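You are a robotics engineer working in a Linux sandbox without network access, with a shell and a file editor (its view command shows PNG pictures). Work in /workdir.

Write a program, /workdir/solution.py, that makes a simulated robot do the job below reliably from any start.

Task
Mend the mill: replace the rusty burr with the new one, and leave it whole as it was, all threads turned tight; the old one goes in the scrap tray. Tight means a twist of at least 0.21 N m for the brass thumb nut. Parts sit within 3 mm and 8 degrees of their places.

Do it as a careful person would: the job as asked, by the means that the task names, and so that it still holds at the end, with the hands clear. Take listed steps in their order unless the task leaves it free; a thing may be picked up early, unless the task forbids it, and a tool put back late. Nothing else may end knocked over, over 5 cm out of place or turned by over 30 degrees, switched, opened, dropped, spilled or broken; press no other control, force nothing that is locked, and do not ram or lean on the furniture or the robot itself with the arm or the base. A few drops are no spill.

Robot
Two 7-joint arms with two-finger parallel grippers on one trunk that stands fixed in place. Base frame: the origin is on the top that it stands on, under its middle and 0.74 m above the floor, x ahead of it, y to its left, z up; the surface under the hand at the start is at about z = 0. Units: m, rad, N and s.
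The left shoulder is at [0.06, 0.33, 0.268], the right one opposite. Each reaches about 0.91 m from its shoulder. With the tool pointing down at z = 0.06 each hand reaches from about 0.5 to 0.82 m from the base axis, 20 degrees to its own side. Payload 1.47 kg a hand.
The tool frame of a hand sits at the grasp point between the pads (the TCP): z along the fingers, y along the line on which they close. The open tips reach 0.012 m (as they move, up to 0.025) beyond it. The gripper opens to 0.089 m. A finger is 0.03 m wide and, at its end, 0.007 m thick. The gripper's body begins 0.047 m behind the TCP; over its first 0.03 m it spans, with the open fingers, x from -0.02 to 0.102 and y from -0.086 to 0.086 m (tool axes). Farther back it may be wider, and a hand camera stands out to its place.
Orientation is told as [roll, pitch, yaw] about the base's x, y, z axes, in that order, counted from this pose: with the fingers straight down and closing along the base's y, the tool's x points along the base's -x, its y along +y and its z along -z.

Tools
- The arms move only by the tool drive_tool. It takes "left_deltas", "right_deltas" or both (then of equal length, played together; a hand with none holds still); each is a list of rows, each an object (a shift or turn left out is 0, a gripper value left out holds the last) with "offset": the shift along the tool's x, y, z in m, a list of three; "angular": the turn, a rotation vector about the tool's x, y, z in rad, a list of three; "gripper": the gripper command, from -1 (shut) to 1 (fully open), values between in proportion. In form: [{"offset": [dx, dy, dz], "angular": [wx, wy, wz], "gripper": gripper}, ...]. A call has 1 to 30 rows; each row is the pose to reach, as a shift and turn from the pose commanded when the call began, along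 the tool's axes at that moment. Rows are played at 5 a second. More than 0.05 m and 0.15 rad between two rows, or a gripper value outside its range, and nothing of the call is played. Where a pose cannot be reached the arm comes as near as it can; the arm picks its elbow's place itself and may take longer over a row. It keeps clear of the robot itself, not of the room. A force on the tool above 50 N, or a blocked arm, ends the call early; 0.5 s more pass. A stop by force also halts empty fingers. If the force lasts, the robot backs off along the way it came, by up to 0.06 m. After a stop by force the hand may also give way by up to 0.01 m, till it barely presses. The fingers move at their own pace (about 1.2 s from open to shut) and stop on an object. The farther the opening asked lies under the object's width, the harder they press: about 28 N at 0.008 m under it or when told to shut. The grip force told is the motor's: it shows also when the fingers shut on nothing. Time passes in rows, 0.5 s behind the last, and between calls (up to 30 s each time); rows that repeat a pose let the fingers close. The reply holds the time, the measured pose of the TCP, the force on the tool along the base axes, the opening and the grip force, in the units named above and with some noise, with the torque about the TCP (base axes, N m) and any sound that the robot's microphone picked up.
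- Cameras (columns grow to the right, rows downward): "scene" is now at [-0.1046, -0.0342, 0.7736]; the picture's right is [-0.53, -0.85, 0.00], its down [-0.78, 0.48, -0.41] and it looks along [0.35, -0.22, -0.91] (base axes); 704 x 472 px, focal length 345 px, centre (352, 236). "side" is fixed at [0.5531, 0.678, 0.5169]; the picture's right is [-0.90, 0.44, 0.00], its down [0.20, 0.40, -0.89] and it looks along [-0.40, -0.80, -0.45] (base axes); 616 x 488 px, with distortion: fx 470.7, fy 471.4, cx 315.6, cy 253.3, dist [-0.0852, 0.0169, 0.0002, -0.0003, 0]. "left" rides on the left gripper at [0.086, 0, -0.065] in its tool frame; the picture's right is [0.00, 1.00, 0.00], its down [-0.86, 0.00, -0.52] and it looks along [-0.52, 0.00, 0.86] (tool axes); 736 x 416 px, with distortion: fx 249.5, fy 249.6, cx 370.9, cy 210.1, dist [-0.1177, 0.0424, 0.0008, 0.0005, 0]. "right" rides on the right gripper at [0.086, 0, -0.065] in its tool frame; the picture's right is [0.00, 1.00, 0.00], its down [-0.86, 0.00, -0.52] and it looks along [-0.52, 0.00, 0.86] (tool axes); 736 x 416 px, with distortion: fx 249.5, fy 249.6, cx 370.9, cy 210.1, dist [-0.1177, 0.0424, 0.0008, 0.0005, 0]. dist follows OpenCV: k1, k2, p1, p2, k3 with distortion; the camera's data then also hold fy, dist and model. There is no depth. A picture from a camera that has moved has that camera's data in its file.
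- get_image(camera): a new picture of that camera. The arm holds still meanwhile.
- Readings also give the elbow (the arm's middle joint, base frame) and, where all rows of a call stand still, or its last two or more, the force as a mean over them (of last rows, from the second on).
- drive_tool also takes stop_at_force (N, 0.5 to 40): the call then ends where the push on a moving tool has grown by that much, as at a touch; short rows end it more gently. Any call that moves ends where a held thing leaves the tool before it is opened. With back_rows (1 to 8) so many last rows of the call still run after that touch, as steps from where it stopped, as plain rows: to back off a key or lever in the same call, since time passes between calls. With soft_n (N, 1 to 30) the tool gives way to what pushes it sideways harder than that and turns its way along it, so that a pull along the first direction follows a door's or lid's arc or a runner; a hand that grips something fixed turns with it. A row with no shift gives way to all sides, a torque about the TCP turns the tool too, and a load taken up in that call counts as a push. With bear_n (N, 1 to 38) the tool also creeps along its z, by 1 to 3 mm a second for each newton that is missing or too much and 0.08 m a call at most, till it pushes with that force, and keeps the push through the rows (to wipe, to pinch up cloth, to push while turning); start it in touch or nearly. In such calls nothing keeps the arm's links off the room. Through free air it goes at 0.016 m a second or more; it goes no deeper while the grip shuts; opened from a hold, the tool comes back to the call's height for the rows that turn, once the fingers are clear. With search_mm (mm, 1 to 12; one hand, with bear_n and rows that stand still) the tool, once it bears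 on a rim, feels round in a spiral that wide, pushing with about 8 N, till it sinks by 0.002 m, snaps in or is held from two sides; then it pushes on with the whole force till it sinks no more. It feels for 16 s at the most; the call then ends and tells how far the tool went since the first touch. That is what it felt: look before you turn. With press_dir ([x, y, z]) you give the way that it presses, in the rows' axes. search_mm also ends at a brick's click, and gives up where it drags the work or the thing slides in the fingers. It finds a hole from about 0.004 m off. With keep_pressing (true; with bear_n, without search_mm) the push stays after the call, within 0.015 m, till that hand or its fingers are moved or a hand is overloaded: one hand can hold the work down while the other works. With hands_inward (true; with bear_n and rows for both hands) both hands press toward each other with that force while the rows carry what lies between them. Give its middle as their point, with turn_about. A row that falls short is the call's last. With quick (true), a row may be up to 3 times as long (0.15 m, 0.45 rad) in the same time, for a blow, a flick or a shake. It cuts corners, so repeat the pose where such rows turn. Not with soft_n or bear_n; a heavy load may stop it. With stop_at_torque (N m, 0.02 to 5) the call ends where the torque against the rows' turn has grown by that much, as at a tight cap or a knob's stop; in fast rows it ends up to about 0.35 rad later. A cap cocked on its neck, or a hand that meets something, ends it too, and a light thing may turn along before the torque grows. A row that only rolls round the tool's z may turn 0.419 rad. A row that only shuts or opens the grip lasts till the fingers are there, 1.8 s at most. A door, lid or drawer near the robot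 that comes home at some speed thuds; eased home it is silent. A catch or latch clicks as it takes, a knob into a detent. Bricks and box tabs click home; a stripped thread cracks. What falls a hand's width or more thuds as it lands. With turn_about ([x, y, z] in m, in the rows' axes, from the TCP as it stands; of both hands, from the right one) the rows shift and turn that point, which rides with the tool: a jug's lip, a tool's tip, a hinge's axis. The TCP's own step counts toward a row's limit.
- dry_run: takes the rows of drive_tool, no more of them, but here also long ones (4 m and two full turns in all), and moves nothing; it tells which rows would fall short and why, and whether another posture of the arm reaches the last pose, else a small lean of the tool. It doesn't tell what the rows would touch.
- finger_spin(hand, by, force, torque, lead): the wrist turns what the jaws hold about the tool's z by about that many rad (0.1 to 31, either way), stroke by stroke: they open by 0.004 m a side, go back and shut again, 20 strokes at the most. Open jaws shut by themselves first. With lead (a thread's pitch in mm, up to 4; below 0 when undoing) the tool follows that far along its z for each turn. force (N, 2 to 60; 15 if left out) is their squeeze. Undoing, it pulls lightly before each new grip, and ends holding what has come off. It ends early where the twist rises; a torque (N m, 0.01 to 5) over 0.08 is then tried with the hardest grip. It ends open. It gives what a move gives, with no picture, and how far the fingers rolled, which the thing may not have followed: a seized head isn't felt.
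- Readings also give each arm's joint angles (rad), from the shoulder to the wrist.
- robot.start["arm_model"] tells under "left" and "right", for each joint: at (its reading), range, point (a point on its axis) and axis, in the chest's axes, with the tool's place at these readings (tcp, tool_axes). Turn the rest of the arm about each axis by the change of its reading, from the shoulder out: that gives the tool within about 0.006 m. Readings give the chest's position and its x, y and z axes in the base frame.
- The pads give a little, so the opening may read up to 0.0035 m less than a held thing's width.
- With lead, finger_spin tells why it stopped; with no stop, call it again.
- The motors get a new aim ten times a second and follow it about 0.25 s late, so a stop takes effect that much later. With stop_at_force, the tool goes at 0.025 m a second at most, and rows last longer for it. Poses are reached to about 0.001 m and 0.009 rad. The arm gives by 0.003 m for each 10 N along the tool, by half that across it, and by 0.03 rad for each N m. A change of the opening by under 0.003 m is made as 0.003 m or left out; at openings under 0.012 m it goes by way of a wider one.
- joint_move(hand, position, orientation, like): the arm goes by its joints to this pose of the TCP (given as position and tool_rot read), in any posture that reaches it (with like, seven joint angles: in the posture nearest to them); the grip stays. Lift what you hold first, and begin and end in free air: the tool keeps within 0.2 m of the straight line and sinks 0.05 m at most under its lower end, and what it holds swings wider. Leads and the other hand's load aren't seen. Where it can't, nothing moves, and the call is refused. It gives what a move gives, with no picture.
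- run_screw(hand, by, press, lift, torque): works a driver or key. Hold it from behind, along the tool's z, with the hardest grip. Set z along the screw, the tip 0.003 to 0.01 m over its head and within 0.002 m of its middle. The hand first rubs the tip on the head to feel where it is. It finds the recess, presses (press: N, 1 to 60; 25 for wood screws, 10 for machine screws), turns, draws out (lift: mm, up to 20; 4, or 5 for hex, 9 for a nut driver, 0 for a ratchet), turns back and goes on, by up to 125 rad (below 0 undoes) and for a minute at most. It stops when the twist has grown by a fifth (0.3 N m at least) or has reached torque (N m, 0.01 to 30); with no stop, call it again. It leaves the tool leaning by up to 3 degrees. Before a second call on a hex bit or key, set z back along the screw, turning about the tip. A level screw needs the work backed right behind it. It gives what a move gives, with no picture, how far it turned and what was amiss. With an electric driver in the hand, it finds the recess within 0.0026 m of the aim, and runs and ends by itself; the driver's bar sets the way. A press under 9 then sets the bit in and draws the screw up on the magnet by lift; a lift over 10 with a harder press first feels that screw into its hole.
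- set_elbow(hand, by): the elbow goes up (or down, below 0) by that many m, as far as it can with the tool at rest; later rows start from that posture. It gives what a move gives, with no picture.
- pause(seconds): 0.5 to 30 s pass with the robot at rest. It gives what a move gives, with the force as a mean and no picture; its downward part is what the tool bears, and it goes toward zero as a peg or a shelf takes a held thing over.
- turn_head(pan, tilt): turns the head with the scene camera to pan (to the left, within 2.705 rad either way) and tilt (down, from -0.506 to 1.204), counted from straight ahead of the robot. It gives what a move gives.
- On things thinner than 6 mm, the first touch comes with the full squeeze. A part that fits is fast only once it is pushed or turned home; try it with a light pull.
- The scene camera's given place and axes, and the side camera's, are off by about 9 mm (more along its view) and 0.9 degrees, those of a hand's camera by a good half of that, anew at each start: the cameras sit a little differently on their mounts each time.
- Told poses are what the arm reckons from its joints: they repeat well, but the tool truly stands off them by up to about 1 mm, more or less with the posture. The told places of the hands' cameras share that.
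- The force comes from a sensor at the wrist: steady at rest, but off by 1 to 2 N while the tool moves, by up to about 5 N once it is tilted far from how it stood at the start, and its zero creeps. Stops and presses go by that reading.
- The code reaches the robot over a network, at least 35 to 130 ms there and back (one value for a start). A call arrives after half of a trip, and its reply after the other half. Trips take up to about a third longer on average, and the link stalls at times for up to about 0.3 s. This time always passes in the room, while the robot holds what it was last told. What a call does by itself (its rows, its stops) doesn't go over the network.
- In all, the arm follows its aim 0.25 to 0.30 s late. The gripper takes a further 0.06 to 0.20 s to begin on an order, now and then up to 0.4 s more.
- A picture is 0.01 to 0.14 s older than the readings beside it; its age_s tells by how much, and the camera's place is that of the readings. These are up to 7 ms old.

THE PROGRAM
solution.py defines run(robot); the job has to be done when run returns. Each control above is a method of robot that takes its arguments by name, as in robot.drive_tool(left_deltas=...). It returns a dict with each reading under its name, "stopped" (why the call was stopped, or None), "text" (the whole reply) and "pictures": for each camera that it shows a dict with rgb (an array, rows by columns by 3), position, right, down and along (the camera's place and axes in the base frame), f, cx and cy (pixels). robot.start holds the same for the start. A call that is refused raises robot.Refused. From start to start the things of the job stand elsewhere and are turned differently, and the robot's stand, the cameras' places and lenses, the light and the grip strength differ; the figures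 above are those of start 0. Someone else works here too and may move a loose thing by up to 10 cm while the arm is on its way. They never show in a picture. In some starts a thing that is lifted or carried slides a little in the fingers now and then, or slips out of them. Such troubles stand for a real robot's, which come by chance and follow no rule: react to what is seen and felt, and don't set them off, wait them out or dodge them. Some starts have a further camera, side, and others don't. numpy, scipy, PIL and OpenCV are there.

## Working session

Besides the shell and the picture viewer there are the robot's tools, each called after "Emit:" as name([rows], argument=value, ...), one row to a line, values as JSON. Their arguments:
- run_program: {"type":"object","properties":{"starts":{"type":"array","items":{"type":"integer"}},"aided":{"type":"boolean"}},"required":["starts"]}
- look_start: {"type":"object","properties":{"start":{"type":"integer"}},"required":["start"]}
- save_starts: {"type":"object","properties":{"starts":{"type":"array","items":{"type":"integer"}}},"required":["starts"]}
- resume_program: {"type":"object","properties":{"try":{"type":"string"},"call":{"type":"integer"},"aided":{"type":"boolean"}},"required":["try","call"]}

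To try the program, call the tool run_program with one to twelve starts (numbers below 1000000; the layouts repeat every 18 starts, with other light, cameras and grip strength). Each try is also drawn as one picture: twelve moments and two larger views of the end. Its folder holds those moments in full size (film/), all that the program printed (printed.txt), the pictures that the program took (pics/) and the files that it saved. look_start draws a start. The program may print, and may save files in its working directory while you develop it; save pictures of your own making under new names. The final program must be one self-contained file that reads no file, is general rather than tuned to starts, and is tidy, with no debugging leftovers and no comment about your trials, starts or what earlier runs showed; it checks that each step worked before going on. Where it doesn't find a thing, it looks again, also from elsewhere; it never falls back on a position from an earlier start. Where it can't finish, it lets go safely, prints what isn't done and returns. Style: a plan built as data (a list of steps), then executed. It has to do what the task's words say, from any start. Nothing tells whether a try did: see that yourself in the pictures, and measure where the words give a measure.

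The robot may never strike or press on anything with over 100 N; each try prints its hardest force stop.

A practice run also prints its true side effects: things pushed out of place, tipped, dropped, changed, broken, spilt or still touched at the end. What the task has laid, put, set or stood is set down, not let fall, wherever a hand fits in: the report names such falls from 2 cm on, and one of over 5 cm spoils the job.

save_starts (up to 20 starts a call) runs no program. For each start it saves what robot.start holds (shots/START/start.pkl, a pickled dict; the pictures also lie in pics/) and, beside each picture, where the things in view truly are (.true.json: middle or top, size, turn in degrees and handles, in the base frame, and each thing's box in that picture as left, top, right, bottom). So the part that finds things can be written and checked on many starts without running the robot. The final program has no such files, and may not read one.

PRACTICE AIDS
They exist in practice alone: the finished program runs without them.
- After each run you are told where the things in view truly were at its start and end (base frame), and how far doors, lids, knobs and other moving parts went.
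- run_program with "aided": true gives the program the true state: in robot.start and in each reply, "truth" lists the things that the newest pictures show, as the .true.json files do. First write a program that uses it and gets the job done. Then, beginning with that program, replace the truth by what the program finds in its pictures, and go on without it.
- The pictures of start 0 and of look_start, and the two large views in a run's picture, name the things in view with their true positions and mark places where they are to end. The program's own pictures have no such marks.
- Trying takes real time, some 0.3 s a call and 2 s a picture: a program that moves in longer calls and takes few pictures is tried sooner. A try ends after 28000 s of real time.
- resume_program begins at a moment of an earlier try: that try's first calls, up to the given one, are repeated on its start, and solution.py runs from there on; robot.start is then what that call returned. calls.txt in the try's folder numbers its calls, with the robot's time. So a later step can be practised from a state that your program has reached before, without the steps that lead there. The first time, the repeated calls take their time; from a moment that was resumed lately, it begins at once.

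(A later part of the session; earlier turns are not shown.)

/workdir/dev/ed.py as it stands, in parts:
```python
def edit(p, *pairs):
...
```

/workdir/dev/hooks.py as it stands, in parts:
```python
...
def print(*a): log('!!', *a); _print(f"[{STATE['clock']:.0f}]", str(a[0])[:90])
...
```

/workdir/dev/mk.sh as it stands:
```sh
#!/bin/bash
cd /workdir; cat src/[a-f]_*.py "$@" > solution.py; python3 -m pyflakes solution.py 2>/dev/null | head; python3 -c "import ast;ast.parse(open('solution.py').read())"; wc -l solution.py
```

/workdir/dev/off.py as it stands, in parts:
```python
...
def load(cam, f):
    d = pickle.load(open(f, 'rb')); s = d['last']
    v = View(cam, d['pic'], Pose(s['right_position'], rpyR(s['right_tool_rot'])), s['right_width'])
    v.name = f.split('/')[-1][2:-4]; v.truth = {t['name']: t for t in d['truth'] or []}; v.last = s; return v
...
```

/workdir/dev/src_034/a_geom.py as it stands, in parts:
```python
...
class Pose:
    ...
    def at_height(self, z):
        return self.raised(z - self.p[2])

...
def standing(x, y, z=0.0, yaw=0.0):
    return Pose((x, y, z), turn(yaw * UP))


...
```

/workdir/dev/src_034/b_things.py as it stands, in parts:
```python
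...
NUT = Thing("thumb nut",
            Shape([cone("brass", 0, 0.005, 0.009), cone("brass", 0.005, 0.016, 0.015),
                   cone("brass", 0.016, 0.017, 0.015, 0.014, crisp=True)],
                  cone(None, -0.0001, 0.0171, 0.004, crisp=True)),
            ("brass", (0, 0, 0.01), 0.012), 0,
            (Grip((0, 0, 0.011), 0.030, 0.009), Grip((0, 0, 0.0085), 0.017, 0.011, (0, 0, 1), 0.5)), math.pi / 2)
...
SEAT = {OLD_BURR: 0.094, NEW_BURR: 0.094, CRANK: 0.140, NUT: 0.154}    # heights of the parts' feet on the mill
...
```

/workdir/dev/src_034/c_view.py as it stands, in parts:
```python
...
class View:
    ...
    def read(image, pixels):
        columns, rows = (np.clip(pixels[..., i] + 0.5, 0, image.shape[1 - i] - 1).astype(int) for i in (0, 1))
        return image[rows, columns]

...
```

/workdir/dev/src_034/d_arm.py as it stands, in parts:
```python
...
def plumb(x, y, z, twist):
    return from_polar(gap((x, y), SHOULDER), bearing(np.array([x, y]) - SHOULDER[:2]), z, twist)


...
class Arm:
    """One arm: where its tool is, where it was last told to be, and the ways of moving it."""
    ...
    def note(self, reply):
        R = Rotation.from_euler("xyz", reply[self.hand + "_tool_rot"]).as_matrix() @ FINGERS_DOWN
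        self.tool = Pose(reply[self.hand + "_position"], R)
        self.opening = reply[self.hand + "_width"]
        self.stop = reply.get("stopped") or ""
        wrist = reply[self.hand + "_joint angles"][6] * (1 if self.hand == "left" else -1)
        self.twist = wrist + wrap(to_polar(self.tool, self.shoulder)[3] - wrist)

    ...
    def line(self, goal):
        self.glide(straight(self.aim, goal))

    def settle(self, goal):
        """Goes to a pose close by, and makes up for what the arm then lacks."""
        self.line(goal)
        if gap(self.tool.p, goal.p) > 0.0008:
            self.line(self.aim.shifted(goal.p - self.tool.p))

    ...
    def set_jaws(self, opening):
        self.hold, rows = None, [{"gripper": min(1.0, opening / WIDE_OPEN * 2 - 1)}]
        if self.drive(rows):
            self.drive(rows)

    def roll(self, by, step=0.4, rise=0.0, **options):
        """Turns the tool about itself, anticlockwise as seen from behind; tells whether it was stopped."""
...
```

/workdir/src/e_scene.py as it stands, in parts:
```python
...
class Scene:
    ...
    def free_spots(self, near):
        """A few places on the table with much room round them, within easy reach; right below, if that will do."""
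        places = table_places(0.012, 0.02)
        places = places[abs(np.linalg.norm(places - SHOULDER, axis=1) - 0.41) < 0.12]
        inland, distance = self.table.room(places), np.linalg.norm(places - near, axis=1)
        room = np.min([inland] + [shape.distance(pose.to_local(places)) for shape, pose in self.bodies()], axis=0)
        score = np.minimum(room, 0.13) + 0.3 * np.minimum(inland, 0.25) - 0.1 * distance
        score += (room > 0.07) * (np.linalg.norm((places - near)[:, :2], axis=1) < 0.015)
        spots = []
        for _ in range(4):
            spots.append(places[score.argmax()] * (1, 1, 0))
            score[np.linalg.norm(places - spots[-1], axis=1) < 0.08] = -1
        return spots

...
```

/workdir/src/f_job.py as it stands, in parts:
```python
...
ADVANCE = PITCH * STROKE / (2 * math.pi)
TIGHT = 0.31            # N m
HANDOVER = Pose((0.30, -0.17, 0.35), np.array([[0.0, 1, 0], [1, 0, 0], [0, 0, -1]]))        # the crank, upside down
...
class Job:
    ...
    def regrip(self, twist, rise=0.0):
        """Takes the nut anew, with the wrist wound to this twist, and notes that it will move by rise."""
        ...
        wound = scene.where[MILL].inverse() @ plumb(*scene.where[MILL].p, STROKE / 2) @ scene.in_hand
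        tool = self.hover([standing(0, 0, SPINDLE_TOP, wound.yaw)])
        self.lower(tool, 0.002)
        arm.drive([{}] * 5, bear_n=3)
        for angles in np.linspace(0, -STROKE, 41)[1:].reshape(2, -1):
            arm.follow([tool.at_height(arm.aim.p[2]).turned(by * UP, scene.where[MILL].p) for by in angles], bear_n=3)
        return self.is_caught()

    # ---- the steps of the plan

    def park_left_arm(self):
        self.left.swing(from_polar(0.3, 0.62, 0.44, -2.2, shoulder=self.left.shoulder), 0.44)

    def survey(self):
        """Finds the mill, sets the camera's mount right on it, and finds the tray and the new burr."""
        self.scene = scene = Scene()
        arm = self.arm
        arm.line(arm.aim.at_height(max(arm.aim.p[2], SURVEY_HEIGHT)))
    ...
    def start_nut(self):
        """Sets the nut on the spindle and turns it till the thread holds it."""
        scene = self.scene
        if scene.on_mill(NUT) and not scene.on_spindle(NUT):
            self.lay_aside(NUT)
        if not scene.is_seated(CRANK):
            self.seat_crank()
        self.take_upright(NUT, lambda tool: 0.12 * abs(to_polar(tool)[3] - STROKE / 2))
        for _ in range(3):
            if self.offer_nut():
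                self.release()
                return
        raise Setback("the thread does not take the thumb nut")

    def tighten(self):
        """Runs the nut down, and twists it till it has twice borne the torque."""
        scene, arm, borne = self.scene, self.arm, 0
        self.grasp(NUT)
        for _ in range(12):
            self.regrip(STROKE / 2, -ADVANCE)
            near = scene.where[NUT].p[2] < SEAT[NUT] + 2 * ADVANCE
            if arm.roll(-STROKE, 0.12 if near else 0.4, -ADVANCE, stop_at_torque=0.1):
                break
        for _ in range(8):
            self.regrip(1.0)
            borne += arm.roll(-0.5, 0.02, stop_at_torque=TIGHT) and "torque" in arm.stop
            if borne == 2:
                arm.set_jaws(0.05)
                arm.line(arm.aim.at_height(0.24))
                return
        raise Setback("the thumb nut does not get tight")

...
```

```bash
cd /workdir; cat > dev/probe_tight.py <<'EOF'


def run(robot):
    """Probe: at the end of a try, load the nut clockwise in small static steps and print angle and torque."""
    arm = Arm(robot, "right")
    x, y = arm.tool.p[:2]
    arm.line(plumb(x, y, 0.24, 0.0))
    arm.settle(plumb(x, y, 0.21, 0.0))
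    arm.settle(plumb(x, y, 0.181, 0.0))
    arm.set_jaws(0)
    zero = robot.pause(seconds=1.0)
    arm.note(zero)
    t0, a0 = zero["right_torque"][2], arm.twist
    print("width", arm.opening, "zero", t0)
    out = []
    for k in range(30):
        robot.drive_tool(right_deltas=[{"angular": [0, 0, 0.01]}])
        r = robot.pause(seconds=0.6)
        arm.note(r)
        out.append(f"{arm.twist - a0:.3f}:{r['right_torque'][2] - t0:.2f}")
        if abs(r["right_torque"][2] - t0) > 0.38:
            break
    print("angle:torque", " ".join(out))
    arm.aim = arm.tool
    arm.set_jaws(0.05)
    arm.line(arm.aim.at_height(0.3))
EOF
dev/mk.sh dev/probe_tight.py
```

```text
1651 solution.py
```

Emit:
resume_program(try="035_start300", call=232, aided=false)

```text
start 300: the program ran to its end; ended at 510 s after 29 calls; force stops 0; side effects: none; picture: runs/036_start300/film.png
truly, at the start (base frame, m): coffee mill middle [0.251, 0.067, 0.083], turned -48.0 degrees; new burr middle [0.387, 0.093, 0.029], turned -99.0 degrees; mill crank middle [0.277, 0.038, 0.161], turned -48.0 degrees; brass thumb nut middle [0.251, 0.067, 0.162], turned -48.0 degrees; rusty burr middle [0.251, 0.067, 0.123], turned -48.0 degrees; scrap top [0.34, -0.14, 0.004], turned -90.0 degrees; scrap tray middle [0.34, -0.14, 0.013], turned -90.0 degrees; leaflet middle [0.493, 0.463, 0.133], turned -97.0 degrees
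truly, at the end (base frame, m): coffee mill middle [0.251, 0.067, 0.083], turned -48.0 degrees; new burr middle [0.251, 0.067, 0.123], turned -49.0 degrees; mill crank middle [0.275, 0.037, 0.161], turned -51.0 degrees; brass thumb nut middle [0.251, 0.067, 0.162], turned -102.0 degrees; rusty burr middle [0.341, -0.141, 0.033], turned -74.0 degrees; scrap top [0.34, -0.14, 0.004], turned -90.0 degrees; scrap tray middle [0.34, -0.14, 0.013], turned -90.0 degrees; leaflet middle [0.493, 0.463, 0.133], turned -97.0 degrees
width 0.0291 zero 0.0
angle:torque -0.010:0.16 -0.019:0.17 -0.028:0.15 -0.036:0.30 -0.047:0.31 -0.053:0.25 -0.064:0.34 -0.071:0.25 -0.083:0.22 -0.092:0.24 -0.103:0.39
```

```bash
cd /workdir; cat > dev/probe_tight.py <<'EOF'


def run(robot):
    """Probe: at the end of a try, load the nut slowly up to set torques and print how far it truly turns."""
    arm = Arm(robot, "right")
    x, y = arm.tool.p[:2]

    def yaws():
        t = {e["name"]: e for e in robot.get_image(camera="right").get("truth") or []}
        return [t[n]["yaw"] if n in t else None for n in ("brass thumb nut", "mill crank", "coffee mill")]

    arm.line(plumb(x, y, 0.24, 0.0))
    arm.settle(plumb(x, y, 0.21, 0.0))
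    arm.settle(plumb(x, y, 0.181, 0.0))
    print("before: nut, crank, mill", yaws())
    for way, torque in SERIES:
        arm.set_jaws(0)
        a0 = arm.twist
        arm.roll(way * 0.3, 0.005, stop_at_torque=torque)
        turned, stop = arm.twist - a0, arm.stop[:60]
        arm.set_jaws(0.04)
        print(way, torque, f"tool {math.degrees(turned):.1f} deg", stop, yaws())
    arm.set_jaws(0.05)
    arm.line(arm.aim.at_height(0.3))


SERIES = [(-1, 0.21), (-1, 0.21), (-1, 0.26), (-1, 0.31), (-1, 0.36), (-1, 0.41)]
EOF
dev/mk.sh dev/probe_tight.py
```

```text
1652 solution.py
```

Emit:
resume_program(try="035_start300", call=232, aided=true)

```text
start 300: the program ran to its end; ended at 518 s after 30 calls; force stops 0; side effects: none; picture: runs/037_start300/film.png
truly, at the start (base frame, m): coffee mill middle [0.251, 0.067, 0.083], turned -48.0 degrees; new burr middle [0.387, 0.093, 0.029], turned -99.0 degrees; mill crank middle [0.277, 0.038, 0.161], turned -48.0 degrees; brass thumb nut middle [0.251, 0.067, 0.162], turned -48.0 degrees; rusty burr middle [0.251, 0.067, 0.123], turned -48.0 degrees; scrap top [0.34, -0.14, 0.004], turned -90.0 degrees; scrap tray middle [0.34, -0.14, 0.013], turned -90.0 degrees; leaflet middle [0.493, 0.463, 0.133], turned -97.0 degrees
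truly, at the end (base frame, m): coffee mill middle [0.251, 0.067, 0.083], turned -48.0 degrees; new burr middle [0.251, 0.067, 0.123], turned -49.0 degrees; mill crank middle [0.275, 0.037, 0.161], turned -51.0 degrees; brass thumb nut middle [0.251, 0.067, 0.162], turned -104.0 degrees; rusty burr middle [0.341, -0.141, 0.033], turned -74.0 degrees; scrap top [0.34, -0.14, 0.004], turned -90.0 degrees; scrap tray middle [0.34, -0.14, 0.013], turned -90.0 degrees; leaflet middle [0.493, 0.463, 0.133], turned -97.0 degrees
before: nut, crank, mill [-97.0, -51.0, -48.0]
-1 0.21 tool 0.0 deg stopped in row 2 (right hand): the torque grew by the amount [-97.0, -51.0, -48.0]
-1 0.21 tool -0.0 deg stopped in row 3 (right hand): the torque grew by the amount [-97.0, -51.0, -48.0]
-1 0.26 tool -0.4 deg stopped in row 4 (right hand): the torque grew by the amount [-98.0, -51.0, -48.0]
-1 0.31 tool -2.7 deg stopped in row 13 (right hand): the torque grew by the amoun [-100.0, -51.0, -48.0]
-1 0.36 tool -3.3 deg stopped in row 16 (right hand): the torque grew by the amoun [-103.0, -51.0, -48.0]
-1 0.41 tool -0.1 deg stopped in row 5 (right hand): the torque grew by the amount [-104.0, -51.0, -48.0]
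```

```bash
cd /workdir; cat dev/yaws.py; cat > dev/t50.py <<'EOF'
import glob, re, pickle, sys
for d in sorted(glob.glob('/workdir/runs/0[23]*_start*')):
    try: txt = open(d + '/log.txt').read()
    except OSError: continue
    if '== inspect' not in txt or '== tighten' not in txt: continue
    part = txt[txt.rfind('== tighten'):]
    pics = [int(n) for n in re.findall(r'pic (\d+)', part)]
    def yaw(n):
        f = glob.glob(f'{d}/x_{n:03d}_*.pkl')
        if not f: return None
        t = pickle.load(open(f[0], 'rb'))['truth'] or []
        return next((e['yaw'] for e in t if e['name'] == 'coffee mill'), None)
    a, b = yaw(pics[0]), yaw(pics[-1])
    rolls = re.findall(r'roll/25 .*? tw(-?[\d.]+) .*? Tz(-?[\d.]+) .*?(S \d+|$)', part, re.M)
    if a is not None and b is not None:
        print(d.split('/')[-1].replace('_start', ':'), f'mill {b - a:+.0f}', ' '.join(f'{1 - float(t):.2f}' for t, _, s in rolls), end=' | ')
EOF
python3 dev/t50.py
```

```text
import sys, glob, pickle, re
for d in sorted(g for r in sys.argv[1:] for g in glob.glob(f'/workdir/runs/{r}_start*')):
    t = open(d + '/log.txt').read(); out = []
    seg = t[t.find('== seat_crank'):]; step = ''
    for line in seg.split('\n'):
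        if '== ' in line: step = line.split('== ')[1][:3]
        m = re.search(r'pic (\d+) (\w+)', line)
        if m and m[2] in ('confirm', 'hover'):
            tr = {x['name']: x for x in pickle.load(open(glob.glob(f'{d}/x_{int(m[1]):03d}_*.pkl')[0], 'rb'))['truth'] or []}
            if {'coffee mill', 'mill crank', 'new burr'} <= set(tr) and abs(tr['mill crank']['centre'][2] - 0.16) < 0.005:
                w = lambda a, p: (a + p / 2) % p - p / 2
                out.append(f"{step}:{w(tr['mill crank']['yaw'] - tr['coffee mill']['yaw'], 360):.0f}/{w(tr['new burr']['yaw'] - tr['coffee mill']['yaw'], 60):.0f}")
    print(d[-3:], ' '.join(out))
026:215 mill +0 0.08 0.01 | 026:221 mill +0 0.13 0.02 | 026:222 mill +0 0.33 0.01 | 026:223 mill +0 0.23 0.22 | 026:225 mill +0 0.15 0.12 | 026:226 mill +0 0.16 0.05 | 026:227 mill +0 0.12 0.07 | 026:228 mill +0 0.16 0.03 | 026:229 mill +0 0.16 0.02 | 026:230 mill +0 0.08 0.03 | 027:208 mill +0 0.20 0.15 | 029:231 mill +0 0.17 0.21 | 029:232 mill +0 0.16 0.08 | 029:233 mill +0 0.18 0.10 | 029:234 mill +0 0.13 0.07 | 029:235 mill +0 0.14 0.15 | 029:236 mill +0 0.23 0.23 | 029:237 mill -1 0.19 0.19 | 029:238 mill +0 0.11 0.07 | 029:239 mill +0 0.16 0.11 | 029:240 mill +0 0.36 0.01 | 029:241 mill -1 0.23 0.23 | 029:242 mill +0 0.19 0.16 | 030:243 mill -1 0.38 0.01 | 030:244 mill +0 0.14 0.11 | 030:245 mill -1 0.40 0.04 | 030:246 mill +0 0.30 0.01 | 030:247 mill +0 0.24 0.26 | 030:248 mill +0 0.26 0.01 | 030:249 mill +0 0.15 0.02 | 030:250 mill +0 0.13 0.04 | 030:251 mill +1 0.12 0.03 | 030:252 mill +0 0.40 0.02 | 030:253 mill +0 0.29 0.01 | 030:254 mill +0 0.14 0.08 | 031:233 mill +0 0.22 0.21 | 031:235 mill +0 0.14 0.07 | 031:236 mill +0 0.21 0.17 | 031:239 mill -1 0.13 0.07 | 031:247 mill +0 0.27 0.27 | 031:253 mill +0 0.18 0.10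 | 031:254 mill +0 0.36 0.00 | 033:243 mill -5 0.27 0.13 | 034:255 mill +0 0.15 0.01 | 034:257 mill +0 0.15 0.11 | 034:258 mill +0 0.14 0.09 | 034:259 mill +0 0.25 0.24 | 034:260 mill -2 0.21 0.09 | 034:261 mill +0 0.16 0.14 | 034:262 mill +0 0.23 0.24 | 034:263 mill +0 0.15 0.01 | 034:264 mill +0 0.18 0.18 | 034:265 mill +0 0.09 0.02 | 034:266 mill +0 0.01 0.01 | 
```

```bash
cd /workdir; cat > dev/probe_tight.py <<'EOF'


def run(robot):
    """Probe: loosen the nut, then tighten it in small steps; print tool angle, torque in the reply, true nut angle."""
    arm = Arm(robot, "right")
    x, y = arm.tool.p[:2]

    def yaws():
        t = {e["name"]: e for e in robot.get_image(camera="right").get("truth") or []}
        return [t[n]["yaw"] if n in t else None for n in ("brass thumb nut", "mill crank", "coffee mill")]

    arm.line(plumb(x, y, 0.24, 0.0))
    arm.settle(plumb(x, y, 0.21, 0.0))
    arm.settle(plumb(x, y, 0.181, 0.0))
    print("before: nut, crank, mill", yaws())
    arm.set_jaws(0)
    a0 = arm.twist
    for way, step, count in ((1, 0.015, 24), (-1, 0.01, 50)):
        out = []
        for k in range(count):
            r = robot.drive_tool(right_deltas=[{"angular": [0, 0, -way * step]}])
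            arm.note(r)
            out.append(f"{math.degrees(arm.twist - a0):.0f}:{100 * r['right_torque'][2]:.0f}")
            if k % 12 == 11:
                out.append(str(yaws()))
        print(way, " ".join(out), yaws())
    arm.aim = arm.tool
    arm.set_jaws(0.05)
    arm.line(arm.aim.at_height(0.3))
EOF
dev/mk.sh dev/probe_tight.py
```

```text
1654 solution.py
```

Emit:
resume_program(try="035_start300", call=232, aided=true)

```text
start 300: the program ran to its end; ended at 550 s after 89 calls; force stops 0; side effects: none; picture: runs/038_start300/film.png
truly, at the start (base frame, m): coffee mill middle [0.251, 0.067, 0.083], turned -48.0 degrees; new burr middle [0.387, 0.093, 0.029], turned -99.0 degrees; mill crank middle [0.277, 0.038, 0.161], turned -48.0 degrees; brass thumb nut middle [0.251, 0.067, 0.162], turned -48.0 degrees; rusty burr middle [0.251, 0.067, 0.123], turned -48.0 degrees; scrap top [0.34, -0.14, 0.004], turned -90.0 degrees; scrap tray middle [0.34, -0.14, 0.013], turned -90.0 degrees; leaflet middle [0.493, 0.463, 0.133], turned -97.0 degrees
truly, at the end (base frame, m): coffee mill middle [0.251, 0.064, 0.083], turned -37.0 degrees; new burr middle [0.252, 0.064, 0.122], turned -41.0 degrees; mill crank middle [0.28, 0.038, 0.161], turned -43.0 degrees; brass thumb nut middle [0.251, 0.064, 0.162], turned -102.0 degrees; rusty burr middle [0.341, -0.141, 0.033], turned -74.0 degrees; scrap top [0.34, -0.14, 0.004], turned -90.0 degrees; scrap tray middle [0.34, -0.14, 0.013], turned -90.0 degrees; leaflet middle [0.493, 0.463, 0.133], turned -97.0 degrees
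before: nut, crank, mill [-97.0, -51.0, -48.0]
1 0:-18 1:-26 2:-27 3:-16 3:-26 4:-13 5:-11 6:-23 7:-19 8:-12 9:-11 10:-14 [-89.0, -51.0, -48.0] 10:-17 11:-16 12:-15 13:-13 14:-12 15:-11 16:-12 17:-5 18:-5 19:-3 20:-8 20:-7 [-79.0, -51.0, -48.0] [-79.0, -51.0, -48.0]
-1 20:5 20:6 19:-2 19:4 18:23 17:22 17:24 16:20 16:22 15:23 15:23 14:22 [-100.0, -42.0, -36.0] 14:23 13:-5 12:21 12:19 11:18 11:17 10:16 10:16 9:13 8:12 8:13 7:11 [-100.0, -42.0, -36.0] 7:10 6:11 5:6 5:6 4:2 4:16 3:20 3:18 2:26 1:28 1:23 1:31 [-100.0, -42.0, -36.0] 0:34 -0:39 -1:40 -2:36 -2:42 -2:36 -3:46 -4:49 -4:31 -5:33 -5:39 -6:39 [-102.0, -43.0, -37.0] -7:42 -7:39 [-102.0, -43.0, -37.0]
```

```bash
cd /workdir; sed -n '250,285p' runs/038_start300/calls.txt | tr '\n' ';' | sed 's/drive_tool/d/g'; cat > dev/probe2.py <<'EOF'


def run(robot):
    """Probe: as before, with full readings round the reversal."""
    arm = Arm(robot, "right")
    x, y = arm.tool.p[:2]

    def yaws():
        t = {e["name"]: e for e in robot.get_image(camera="right").get("truth") or []}
        return [t[n]["yaw"] if n in t else None for n in ("brass thumb nut", "mill crank", "coffee mill")]

    arm.line(plumb(x, y, 0.24, 0.0))
    arm.settle(plumb(x, y, 0.21, 0.0))
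    arm.settle(plumb(x, y, 0.181, 0.0))
    print("before: nut, crank, mill", yaws())
    arm.set_jaws(0)
    a0 = arm.twist
    for way, step, count in ((1, 0.015, 24), (-1, 0.01, 12)):
        for k in range(count):
            r = robot.drive_tool(right_deltas=[{"angular": [0, 0, -way * step]}])
            arm.note(r)
            if way < 0 or k > 20:
                print(way, k, f"{math.degrees(arm.twist - a0):.1f}", r["right_position"], r["right_force"], r["right_torque"], r["right_width"], r["stopped"], r.get("sound"))
            if k % 12 == 11:
                print(yaws())
        print(yaws())
    print(r["text"][:600])
    arm.aim = arm.tool
    arm.set_jaws(0.05)
    arm.line(arm.aim.at_height(0.3))
EOF
dev/mk.sh dev/probe2.py
```

```text
250 494.6 s get_image;251 495.5 s d;252 496.3 s d;253 497.2 s d;254 498.1 s d;255 498.9 s d;256 499.7 s d;257 500.6 s d;258 501.4 s d;259 502.2 s d;260 503.0 s d;261 503.9 s d;262 504.7 s d;263 504.8 s get_image;264 504.8 s get_image;265 505.7 s d;266 506.5 s d;267 507.4 s d;268 508.2 s d;269 509.0 s d;270 509.8 s d;271 510.6 s d;272 511.6 s d;273 512.4 s d;274 513.2 s d;275 514.1 s d;276 514.9 s d;277 515.0 s get_image;278 515.8 s d;279 516.6 s d;280 517.4 s d;281 518.3 s d;282 519.1 s d;283 519.9 s d;284 520.7 s d;285 521.6 s d;1655 solution.py
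```

Emit:
resume_program(try="035_start300", call=232, aided=true)

```text
start 300: the program ran to its end; ended at 518 s after 48 calls; force stops 0; side effects: none; picture: runs/039_start300/film.png
truly, at the start (base frame, m): coffee mill middle [0.251, 0.067, 0.083], turned -48.0 degrees; new burr middle [0.387, 0.093, 0.029], turned -99.0 degrees; mill crank middle [0.277, 0.038, 0.161], turned -48.0 degrees; brass thumb nut middle [0.251, 0.067, 0.162], turned -48.0 degrees; rusty burr middle [0.251, 0.067, 0.123], turned -48.0 degrees; scrap top [0.34, -0.14, 0.004], turned -90.0 degrees; scrap tray middle [0.34, -0.14, 0.013], turned -90.0 degrees; leaflet middle [0.493, 0.463, 0.133], turned -97.0 degrees
truly, at the end (base frame, m): coffee mill middle [0.251, 0.067, 0.083], turned -48.0 degrees; new burr middle [0.251, 0.067, 0.123], turned -49.0 degrees; mill crank middle [0.275, 0.037, 0.161], turned -51.0 degrees; brass thumb nut middle [0.251, 0.067, 0.163], turned -86.0 degrees; rusty burr middle [0.341, -0.141, 0.033], turned -74.0 degrees; scrap top [0.34, -0.14, 0.004], turned -90.0 degrees; scrap tray middle [0.34, -0.14, 0.013], turned -90.0 degrees; leaflet middle [0.493, 0.463, 0.133], turned -97.0 degrees
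before: nut, crank, mill [-97.0, -51.0, -48.0]
[-89.0, -51.0, -48.0]
1 21 18.5 [0.2511, 0.0648, 0.1807] [0.6, 0.2, 0.0] [-0.02, 0.12, -0.09] 0.0288 None None
1 22 19.5 [0.2511, 0.0648, 0.1807] [0.6, 0.0, -0.4] [0.01, 0.1, -0.08] 0.0288 None None
1 23 20.3 [0.2511, 0.0648, 0.1807] [0.4, -0.1, -0.3] [0.02, 0.05, -0.08] 0.0288 None None
[-79.0, -51.0, -48.0]
[-79.0, -51.0, -48.0]
-1 0 20.0 [0.2511, 0.0648, 0.1807] [0.7, -0.1, 0.0] [0.02, 0.12, 0.04] 0.0288 None None
-1 1 19.6 [0.2511, 0.0648, 0.1807] [0.4, -0.2, -0.2] [0.01, 0.04, 0.07] 0.0288 None None
-1 2 18.9 [0.2511, 0.0648, 0.1807] [0.7, -0.3, -0.1] [0.04, 0.11, 0.07] 0.0288 None None
-1 3 18.5 [0.2511, 0.0648, 0.1807] [0.5, 0.3, -0.3] [-0.04, 0.08, 0.07] 0.0288 None None
-1 4 17.5 [0.251, 0.0648, 0.1807] [0.7, 0.0, -0.2] [0.01, 0.1, 0.09] 0.0288 None None
-1 5 17.2 [0.251, 0.0648, 0.1806] [0.7, -0.1, -0.3] [0.01, 0.11, 0.08] 0.0288 None None
-1 6 16.9 [0.251, 0.0648, 0.1806] [0.8, -0.1, -0.2] [0.03, 0.12, 0.09] 0.0288 None None
-1 7 15.9 [0.251, 0.0648, 0.1806] [0.5, -0.3, 0.0] [0.04, 0.08, 0.1] 0.0288 None None
-1 8 15.6 [0.251, 0.0648, 0.1806] [0.5, -0.3, 0.0] [0.04, 0.08, 0.1] 0.0288 None None
-1 9 15.1 [0.251, 0.0648, 0.1806] [0.5, 0.0, -0.3] [0.02, 0.08, 0.11] 0.0288 None None
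-1 10 14.3 [0.251, 0.0648, 0.1806] [0.6, 0.0, -0.1] [0.0, 0.09, 0.1] 0.0288 None None
-1 11 14.0 [0.2509, 0.0648, 0.1806] [0.6, -0.2, -0.2] [0.02, 0.09, 0.12] 0.0288 None None
[-85.0, -51.0, -48.0]
[-85.0, -51.0, -48.0]
clock: 514.9
left_position: [0.3038, 0.5045, 0.4399]
left_tool_rot: [0.0, 0.0, 1.562]
left_force: [-0.7, 0.7, 0.3]
left_torque: [-0.1, -0.07, 0.0]
left_width: 0.0888
left_gripper_force: 0.0
left_joint angles: [0.552, -0.763, -0.614, 1.874, -0.435, 1.901, -1.649]
left_elbow: [-0.0699, 0.4461, 0.509]
right_position: [0.2509, 0.0648, 0.1806]
right_tool_rot: [-0.004, -0.004, -1.775]
right_force: [0.6, -0.2, -0.2]
right_torque: [0.02, 0.09, 0.12]
right_width: 0.0288
right_gripper_force: 27.7
right_joint angles: [0.534, -0.052, 0.579, 2.234, 0.038, 0.956, -0.276]
right_elbow: [0.07, -0.291, 0.5629]
```

```bash
cd /workdir; cp -r src dev/src_035; cat > /tmp/e2.py <<'EOF'
import sys
sys.path.insert(0,'dev')
from ed import edit
edit('d_arm.py',
 ('''        self.opening = reply[self.hand + "_width"]
''', '''        self.opening = reply[self.hand + "_width"]
        self.torque = reply[self.hand + "_torque"][2]
'''))
edit('f_job.py',
 ('TIGHT = 0.31            # N m', 'TIGHT = 0.28            # N m, with a margin over the 0.21 that are asked'),
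 ('''    # ---- the steps of the plan
''', '''    def twist_nut(self):
        """Turns the nut on in small steps till it is tight, and lets go; returns the torque that it bore at rest."""
        arm = self.arm
        self.regrip(1.0)
        for _ in range(25):
            if arm.roll(-0.02) or arm.torque > TIGHT + 0.02:
                break
        loaded = arm.torque
        arm.set_jaws(0.05)
        return loaded - arm.torque

    # ---- the steps of the plan
'''),
 ('''        """Runs the nut down, and twists it till it has twice borne the torque."""
        scene, arm, borne = self.scene, self.arm, 0
''', '''        """Runs the nut down till it meets the crank, then twists it tight."""
        scene, arm = self.scene, self.arm
'''),
 ('''        for _ in range(8):
            self.regrip(1.0)
            borne += arm.roll(-0.5, 0.02, stop_at_torque=TIGHT) and "torque" in arm.stop
            if borne == 2:
                arm.set_jaws(0.05)
''', '''        for _ in range(4):
            if (borne := self.twist_nut()) > TIGHT:
                print(f"The thumb nut bears {borne:.2f} N m.")
'''),
)
EOF
python3 /tmp/e2.py; sed -n '/def tighten/,/def inspect/p' src/f_job.py; cat > dev/probe3.py <<'EOF'


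def run(robot):
    """Probe: cycles of loosening and of the program's own final tightening."""
    job = Job(robot)
    arm, scene = job.arm, job.scene
    x, y = arm.tool.p[:2]
    scene.where[NUT] = standing(x, y, SEAT[NUT])

    def yaws():
        t = {e["name"]: e for e in robot.get_image(camera="right").get("truth") or []}
        return [t[n]["yaw"] if n in t else None for n in ("brass thumb nut", "mill crank", "coffee mill")]

    arm.line(plumb(x, y, 0.24, 0.0))
    arm.settle(plumb(x, y, 0.21, 0.0))
    arm.settle(plumb(x, y, 0.181, 0.0))
    print("before: nut, crank, mill", yaws())
    for cycle in range(14):
        job.regrip(0.5)
        arm.roll(0.1 + 0.1 * (cycle % 5), 0.02)
        arm.set_jaws(0.04)
        loose = yaws()
        borne = job.twist_nut()
        print(cycle, loose, f"borne {borne:.2f} after {1 - arm.twist:.2f} rad", yaws())
    arm.line(arm.aim.at_height(0.3))
EOF
dev/mk.sh dev/probe3.py
```

```text
    def tighten(self):
        """Runs the nut down till it meets the crank, then twists it tight."""
        scene, arm = self.scene, self.arm
        self.grasp(NUT)
        for _ in range(12):
            self.regrip(STROKE / 2, -ADVANCE)
            near = scene.where[NUT].p[2] < SEAT[NUT] + 2 * ADVANCE
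            if arm.roll(-STROKE, 0.12 if near else 0.4, -ADVANCE, stop_at_torque=0.1):
                break
        for _ in range(4):
            if (borne := self.twist_nut()) > TIGHT:
                print(f"The thumb nut bears {borne:.2f} N m.")
                arm.line(arm.aim.at_height(0.24))
                return
        raise Setback("the thumb nut does not get tight")

    def inspect(self):
1660 solution.py
```

Emit:
resume_program(try="035_start300", call=232, aided=true)

```text
start 300: the program ran to its end; ended at 881 s after 423 calls; force stops 0; side effects: none; picture: runs/040_start300/film.png
truly, at the start (base frame, m): coffee mill middle [0.251, 0.067, 0.083], turned -48.0 degrees; new burr middle [0.387, 0.093, 0.029], turned -99.0 degrees; mill crank middle [0.277, 0.038, 0.161], turned -48.0 degrees; brass thumb nut middle [0.251, 0.067, 0.162], turned -48.0 degrees; rusty burr middle [0.251, 0.067, 0.123], turned -48.0 degrees; scrap top [0.34, -0.14, 0.004], turned -90.0 degrees; scrap tray middle [0.34, -0.14, 0.013], turned -90.0 degrees; leaflet middle [0.493, 0.463, 0.133], turned -97.0 degrees
truly, at the end (base frame, m): coffee mill middle [0.251, 0.067, 0.083], turned -49.0 degrees; new burr middle [0.25, 0.067, 0.123], turned -50.0 degrees; mill crank middle [0.274, 0.037, 0.161], turned -52.0 degrees; brass thumb nut middle [0.251, 0.067, 0.162], turned -97.0 degrees; rusty burr middle [0.341, -0.141, 0.033], turned -74.0 degrees; scrap top [0.34, -0.14, 0.004], turned -90.0 degrees; scrap tray middle [0.34, -0.14, 0.013], turned -90.0 degrees; leaflet middle [0.493, 0.463, 0.133], turned -97.0 degrees
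before: nut, crank, mill [-97.0, -51.0, -48.0]
0 [-95.0, -51.0, -48.0] borne 0.34 after 0.06 rad [-98.0, -51.0, -48.0]
1 [-90.0, -51.0, -48.0] borne 0.33 after 0.45 rad [-98.0, -51.0, -48.0]
2 [-84.0, -51.0, -48.0] borne 0.32 after 0.40 rad [-97.0, -51.0, -49.0]
3 [-78.0, -51.0, -49.0] borne 0.34 after 0.41 rad [-97.0, -51.0, -49.0]
4 [-72.0, -51.0, -49.0] borne 0.43 after 0.51 rad [-100.0, -51.0, -49.0]
5 [-97.0, -51.0, -49.0] borne 0.32 after 0.03 rad [-98.0, -51.0, -49.0]
6 [-90.0, -51.0, -49.0] borne 0.33 after 0.43 rad [-98.0, -51.0, -49.0]
7 [-84.0, -51.0, -49.0] borne 0.36 after 0.43 rad [-98.0, -52.0, -49.0]
8 [-79.0, -52.0, -49.0] borne 0.32 after 0.41 rad [-97.0, -52.0, -49.0]
9 [-73.0, -52.0, -49.0] borne 0.33 after 0.46 rad [-97.0, -52.0, -49.0]
10 [-96.0, -52.0, -49.0] borne 0.32 after 0.03 rad [-97.0, -52.0, -49.0]
11 [-90.0, -52.0, -49.0] borne 0.35 after 0.43 rad [-98.0, -52.0, -49.0]
12 [-85.0, -52.0, -49.0] borne 0.33 after 0.41 rad [-97.0, -52.0, -49.0]
13 [-78.0, -52.0, -49.0] borne 0.34 after 0.41 rad [-97.0, -52.0, -49.0]
```

```bash
cd /workdir; cat > dev/probe4.py <<'EOF'


def run(robot):
    """Probe: the nut's true angle at each small step."""
    job = Job(robot)
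    arm, scene = job.arm, job.scene
    x, y = arm.tool.p[:2]
    scene.where[NUT] = standing(x, y, SEAT[NUT])

    def yaws():
        t = {e["name"]: e for e in robot.get_image(camera="right").get("truth") or []}
        return "/".join(f"{t[n]['yaw']:.0f}" for n in ("brass thumb nut", "coffee mill"))

    arm.line(plumb(x, y, 0.24, 0.0))
    arm.settle(plumb(x, y, 0.21, 0.0))
    arm.settle(plumb(x, y, 0.181, 0.0))
    for loosen, count in ((0.2, 30), (0.45, 45)):
        job.regrip(0.5)
        arm.roll(loosen, 0.02)
        job.regrip(1.0)
        out = [f"gripped w{1000 * arm.opening:.1f} T{100 * arm.torque:.0f} {yaws()}"]
        for k in range(count):
            arm.roll(-0.02)
            out.append(f"{math.degrees(1 - arm.twist):.0f} T{100 * arm.torque:.0f} w{1000 * arm.opening:.1f} {yaws()}")
        print("; ".join(out))
    arm.set_jaws(0.05)
    arm.line(arm.aim.at_height(0.3))
EOF
dev/mk.sh dev/probe4.py; python3 - <<'EOF'
import glob, pickle
out=[]
for d in sorted(glob.glob('/workdir/runs/03[04]_start*')+glob.glob('/workdir/runs/029_start*')):
    f=[pickle.load(open(p,'rb'))['last']['right_gripper_force'] for p in glob.glob(d+'/x_*_hover.pkl')]
    if f: out.append(round(max(f),1))
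print(sorted(out))
EOF
```

```text
1662 solution.py
[27.6, 27.7, 27.7, 27.8, 27.8, 27.8, 27.9, 27.9, 27.9, 28.0, 28.0, 28.0, 28.0, 28.1, 28.1, 28.1, 28.1, 28.1, 28.1, 28.2, 28.2, 28.2, 28.2, 28.2, 28.2, 28.3, 28.3, 28.3, 28.3, 28.3, 28.4, 28.4, 28.4, 28.4, 28.5, 28.5]
```

Emit:
resume_program(try="035_start300", call=232, aided=true)

```text
start 300: the program ran to its end; ended at 579 s after 175 calls; force stops 0; side effects: none; picture: runs/041_start300/film.png
truly, at the start (base frame, m): coffee mill middle [0.251, 0.067, 0.083], turned -48.0 degrees; new burr middle [0.387, 0.093, 0.029], turned -99.0 degrees; mill crank middle [0.277, 0.038, 0.161], turned -48.0 degrees; brass thumb nut middle [0.251, 0.067, 0.162], turned -48.0 degrees; rusty burr middle [0.251, 0.067, 0.123], turned -48.0 degrees; scrap top [0.34, -0.14, 0.004], turned -90.0 degrees; scrap tray middle [0.34, -0.14, 0.013], turned -90.0 degrees; leaflet middle [0.493, 0.463, 0.133], turned -97.0 degrees
truly, at the end (base frame, m): coffee mill middle [0.251, 0.067, 0.083], turned -49.0 degrees; new burr middle [0.251, 0.067, 0.123], turned -49.0 degrees; mill crank middle [0.275, 0.037, 0.161], turned -52.0 degrees; brass thumb nut middle [0.251, 0.067, 0.162], turned -105.0 degrees; rusty burr middle [0.341, -0.141, 0.033], turned -74.0 degrees; scrap top [0.34, -0.14, 0.004], turned -90.0 degrees; scrap tray middle [0.34, -0.14, 0.013], turned -90.0 degrees; leaflet middle [0.493, 0.463, 0.133], turned -97.0 degrees
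gripped w30.0 T-1 -90/-48; 1 T17 w30.0 -91/-48; 2 T20 w30.0 -92/-48; 3 T22 w30.0 -93/-48; 4 T24 w30.0 -94/-48; 5 T23 w30.0 -95/-48; 6 T26 w30.0 -96/-48; 7 T25 w30.0 -96/-48; 9 T21 w30.0 -96/-48; 10 T22 w30.0 -96/-48; 11 T21 w30.0 -96/-48; 12 T17 w29.7 -96/-48; 13 T18 w29.7 -96/-48; 15 T17 w29.7 -96/-48; 16 T12 w29.7 -96/-48; 17 T12 w29.7 -96/-48; 18 T7 w29.1 -96/-48; 19 T6 w29.1 -96/-48; 20 T22 w29.1 -96/-48; 21 T26 w29.1 -96/-48; 22 T24 w28.8 -97/-48; 23 T30 w28.8 -97/-48; 25 T27 w28.8 -98/-48; 26 T34 w28.8 -99/-48; 27 T40 w28.8 -100/-48; 28 T42 w28.8 -100/-48; 29 T41 w29.1 -101/-48; 30 T47 w29.1 -102/-48; 31 T49 w29.1 -103/-48; 32 T46 w29.1 -103/-49; 34 T53 w29.1 -104/-49
gripped w29.7 T-3 -78/-48; 1 T5 w29.7 -80/-48; 2 T6 w29.7 -80/-48; 3 T6 w29.1 -82/-48; 4 T7 w29.1 -82/-48; 6 T9 w29.1 -82/-48; 7 T10 w29.1 -83/-48; 8 T11 w29.1 -84/-48; 9 T12 w29.1 -85/-48; 10 T13 w29.1 -86/-48; 11 T14 w29.1 -88/-49; 12 T14 w29.1 -89/-49; 14 T17 w29.1 -90/-49; 15 T17 w29.1 -91/-49; 16 T18 w29.1 -92/-49; 17 T21 w29.1 -93/-49; 18 T21 w29.1 -93/-49; 19 T23 w29.1 -94/-49; 20 T27 w29.1 -95/-49; 21 T27 w28.8 -96/-49; 23 T31 w28.8 -97/-49; 24 T32 w28.8 -97/-49; 25 T28 w28.8 -98/-49; 26 T36 w28.8 -99/-49; 27 T40 w28.8 -100/-49; 28 T39 w28.8 -100/-49; 29 T43 w29.1 -101/-49; 30 T46 w29.1 -102/-49; 31 T50 w29.1 -103/-49; 33 T51 w29.1 -103/-49; 34 T51 w29.1 -104/-49; 35 T41 w29.1 -104/-49; 36 T40 w29.1 -104/-49; 37 T38 w29.7 -105/-49; 39 T37 w29.7 -105/-49; 40 T35 w29.7 -105/-49; 41 T33 w29.7 -105/-49; 42 T33 w29.7 -105/-49; 43 T23 w30.0 -105/-49; 44 T28 w30.0 -105/-49; 46 T26 w30.0 -105/-49; 47 T26 w30.0 -105/-49; 48 T21 w30.0 -105/-49; 49 T17 w30.0 -105/-49; 50 T22 w30.0 -105/-49; 52 T17 w29.7 -105/-49
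```

```bash
cd /workdir; cat > /tmp/e3.py <<'EOF'
import sys
sys.path.insert(0,'dev')
from ed import edit
edit('f_job.py',
 ('TIGHT = 0.28            # N m, with a margin over the 0.21 that are asked',
  'TIGHT, AMPLE = 0.27, 0.32   # N m: the twist that passes, with a margin over the 0.21 asked, and the one aimed at'),
 ('''        """Turns the nut on in small steps till it is tight, and lets go; returns the torque that it bore at rest."""
        arm = self.arm
        self.regrip(1.0)
        for _ in range(25):
            if arm.roll(-0.02) or arm.torque > TIGHT + 0.02:
                break
        loaded = arm.torque
        arm.set_jaws(0.05)
        return loaded - arm.torque
''', '''        """Turns the nut on in small steps till it is tight, and lets go; returns the most torque it bore at rest."""
        arm, most = self.arm, 0.0
        self.regrip(1.0)
        for _ in range(40):
            stopped = arm.roll(-0.02)
            most = max(most, arm.torque)
            if stopped or most > AMPLE:
                break
        arm.set_jaws(0.05)
        return most - arm.torque
'''),
 ('''        for _ in range(4):
            if (borne''', '''        for _ in range(3):
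            if (borne'''),
)
EOF
python3 /tmp/e3.py; dev/mk.sh; awk 'length>120' solution.py; grep -n "pickle\|open(\|truth\|Probe" solution.py; cp solution.py dev/final_042.py; sed -n '/^SURVEY = /,/^KNOB_HEIGHT/p' solution.py
```

```text
1636 solution.py
SURVEY = [(0.40, -0.25, -0.2), (0.36, -0.5, 0.0), (0.36, 0.05, -0.6)]      # x, y and twist of the survey's views
WIDER_SURVEY = [(0.3, 0.12, -2.2), (0.5, -0.25, -2.2), (0.5, -0.4, 2.2), (0.3, -0.65, 2.2), (0.25, -0.6, 0.0)]
SURVEY_HEIGHT = 0.38
SEEN, SURE = 0.3, 0.42  # how well a fit has to be borne out: where the thing is expected, and anywhere
FAINT = 0.15            # and in the dark of the hopper
STROKE = 5.4            # how far the wrist turns the nut at a time
ADVANCE = PITCH * STROKE / (2 * math.pi)
TIGHT, AMPLE = 0.27, 0.32   # N m: the twist that passes, with a margin over the 0.21 asked, and the one aimed at
HANDOVER = Pose((0.30, -0.17, 0.35), np.array([[0.0, 1, 0], [1, 0, 0], [0, 0, -1]]))        # the crank, upside down
ON_KNOB = Pose((KNOB + 0.016, 0, 0.021), np.array([[0.0, 0, -1], [-1, 0, 0], [0, 1, 0]]))   # the left tool on it
KNOB_HEIGHT = 0.039
```

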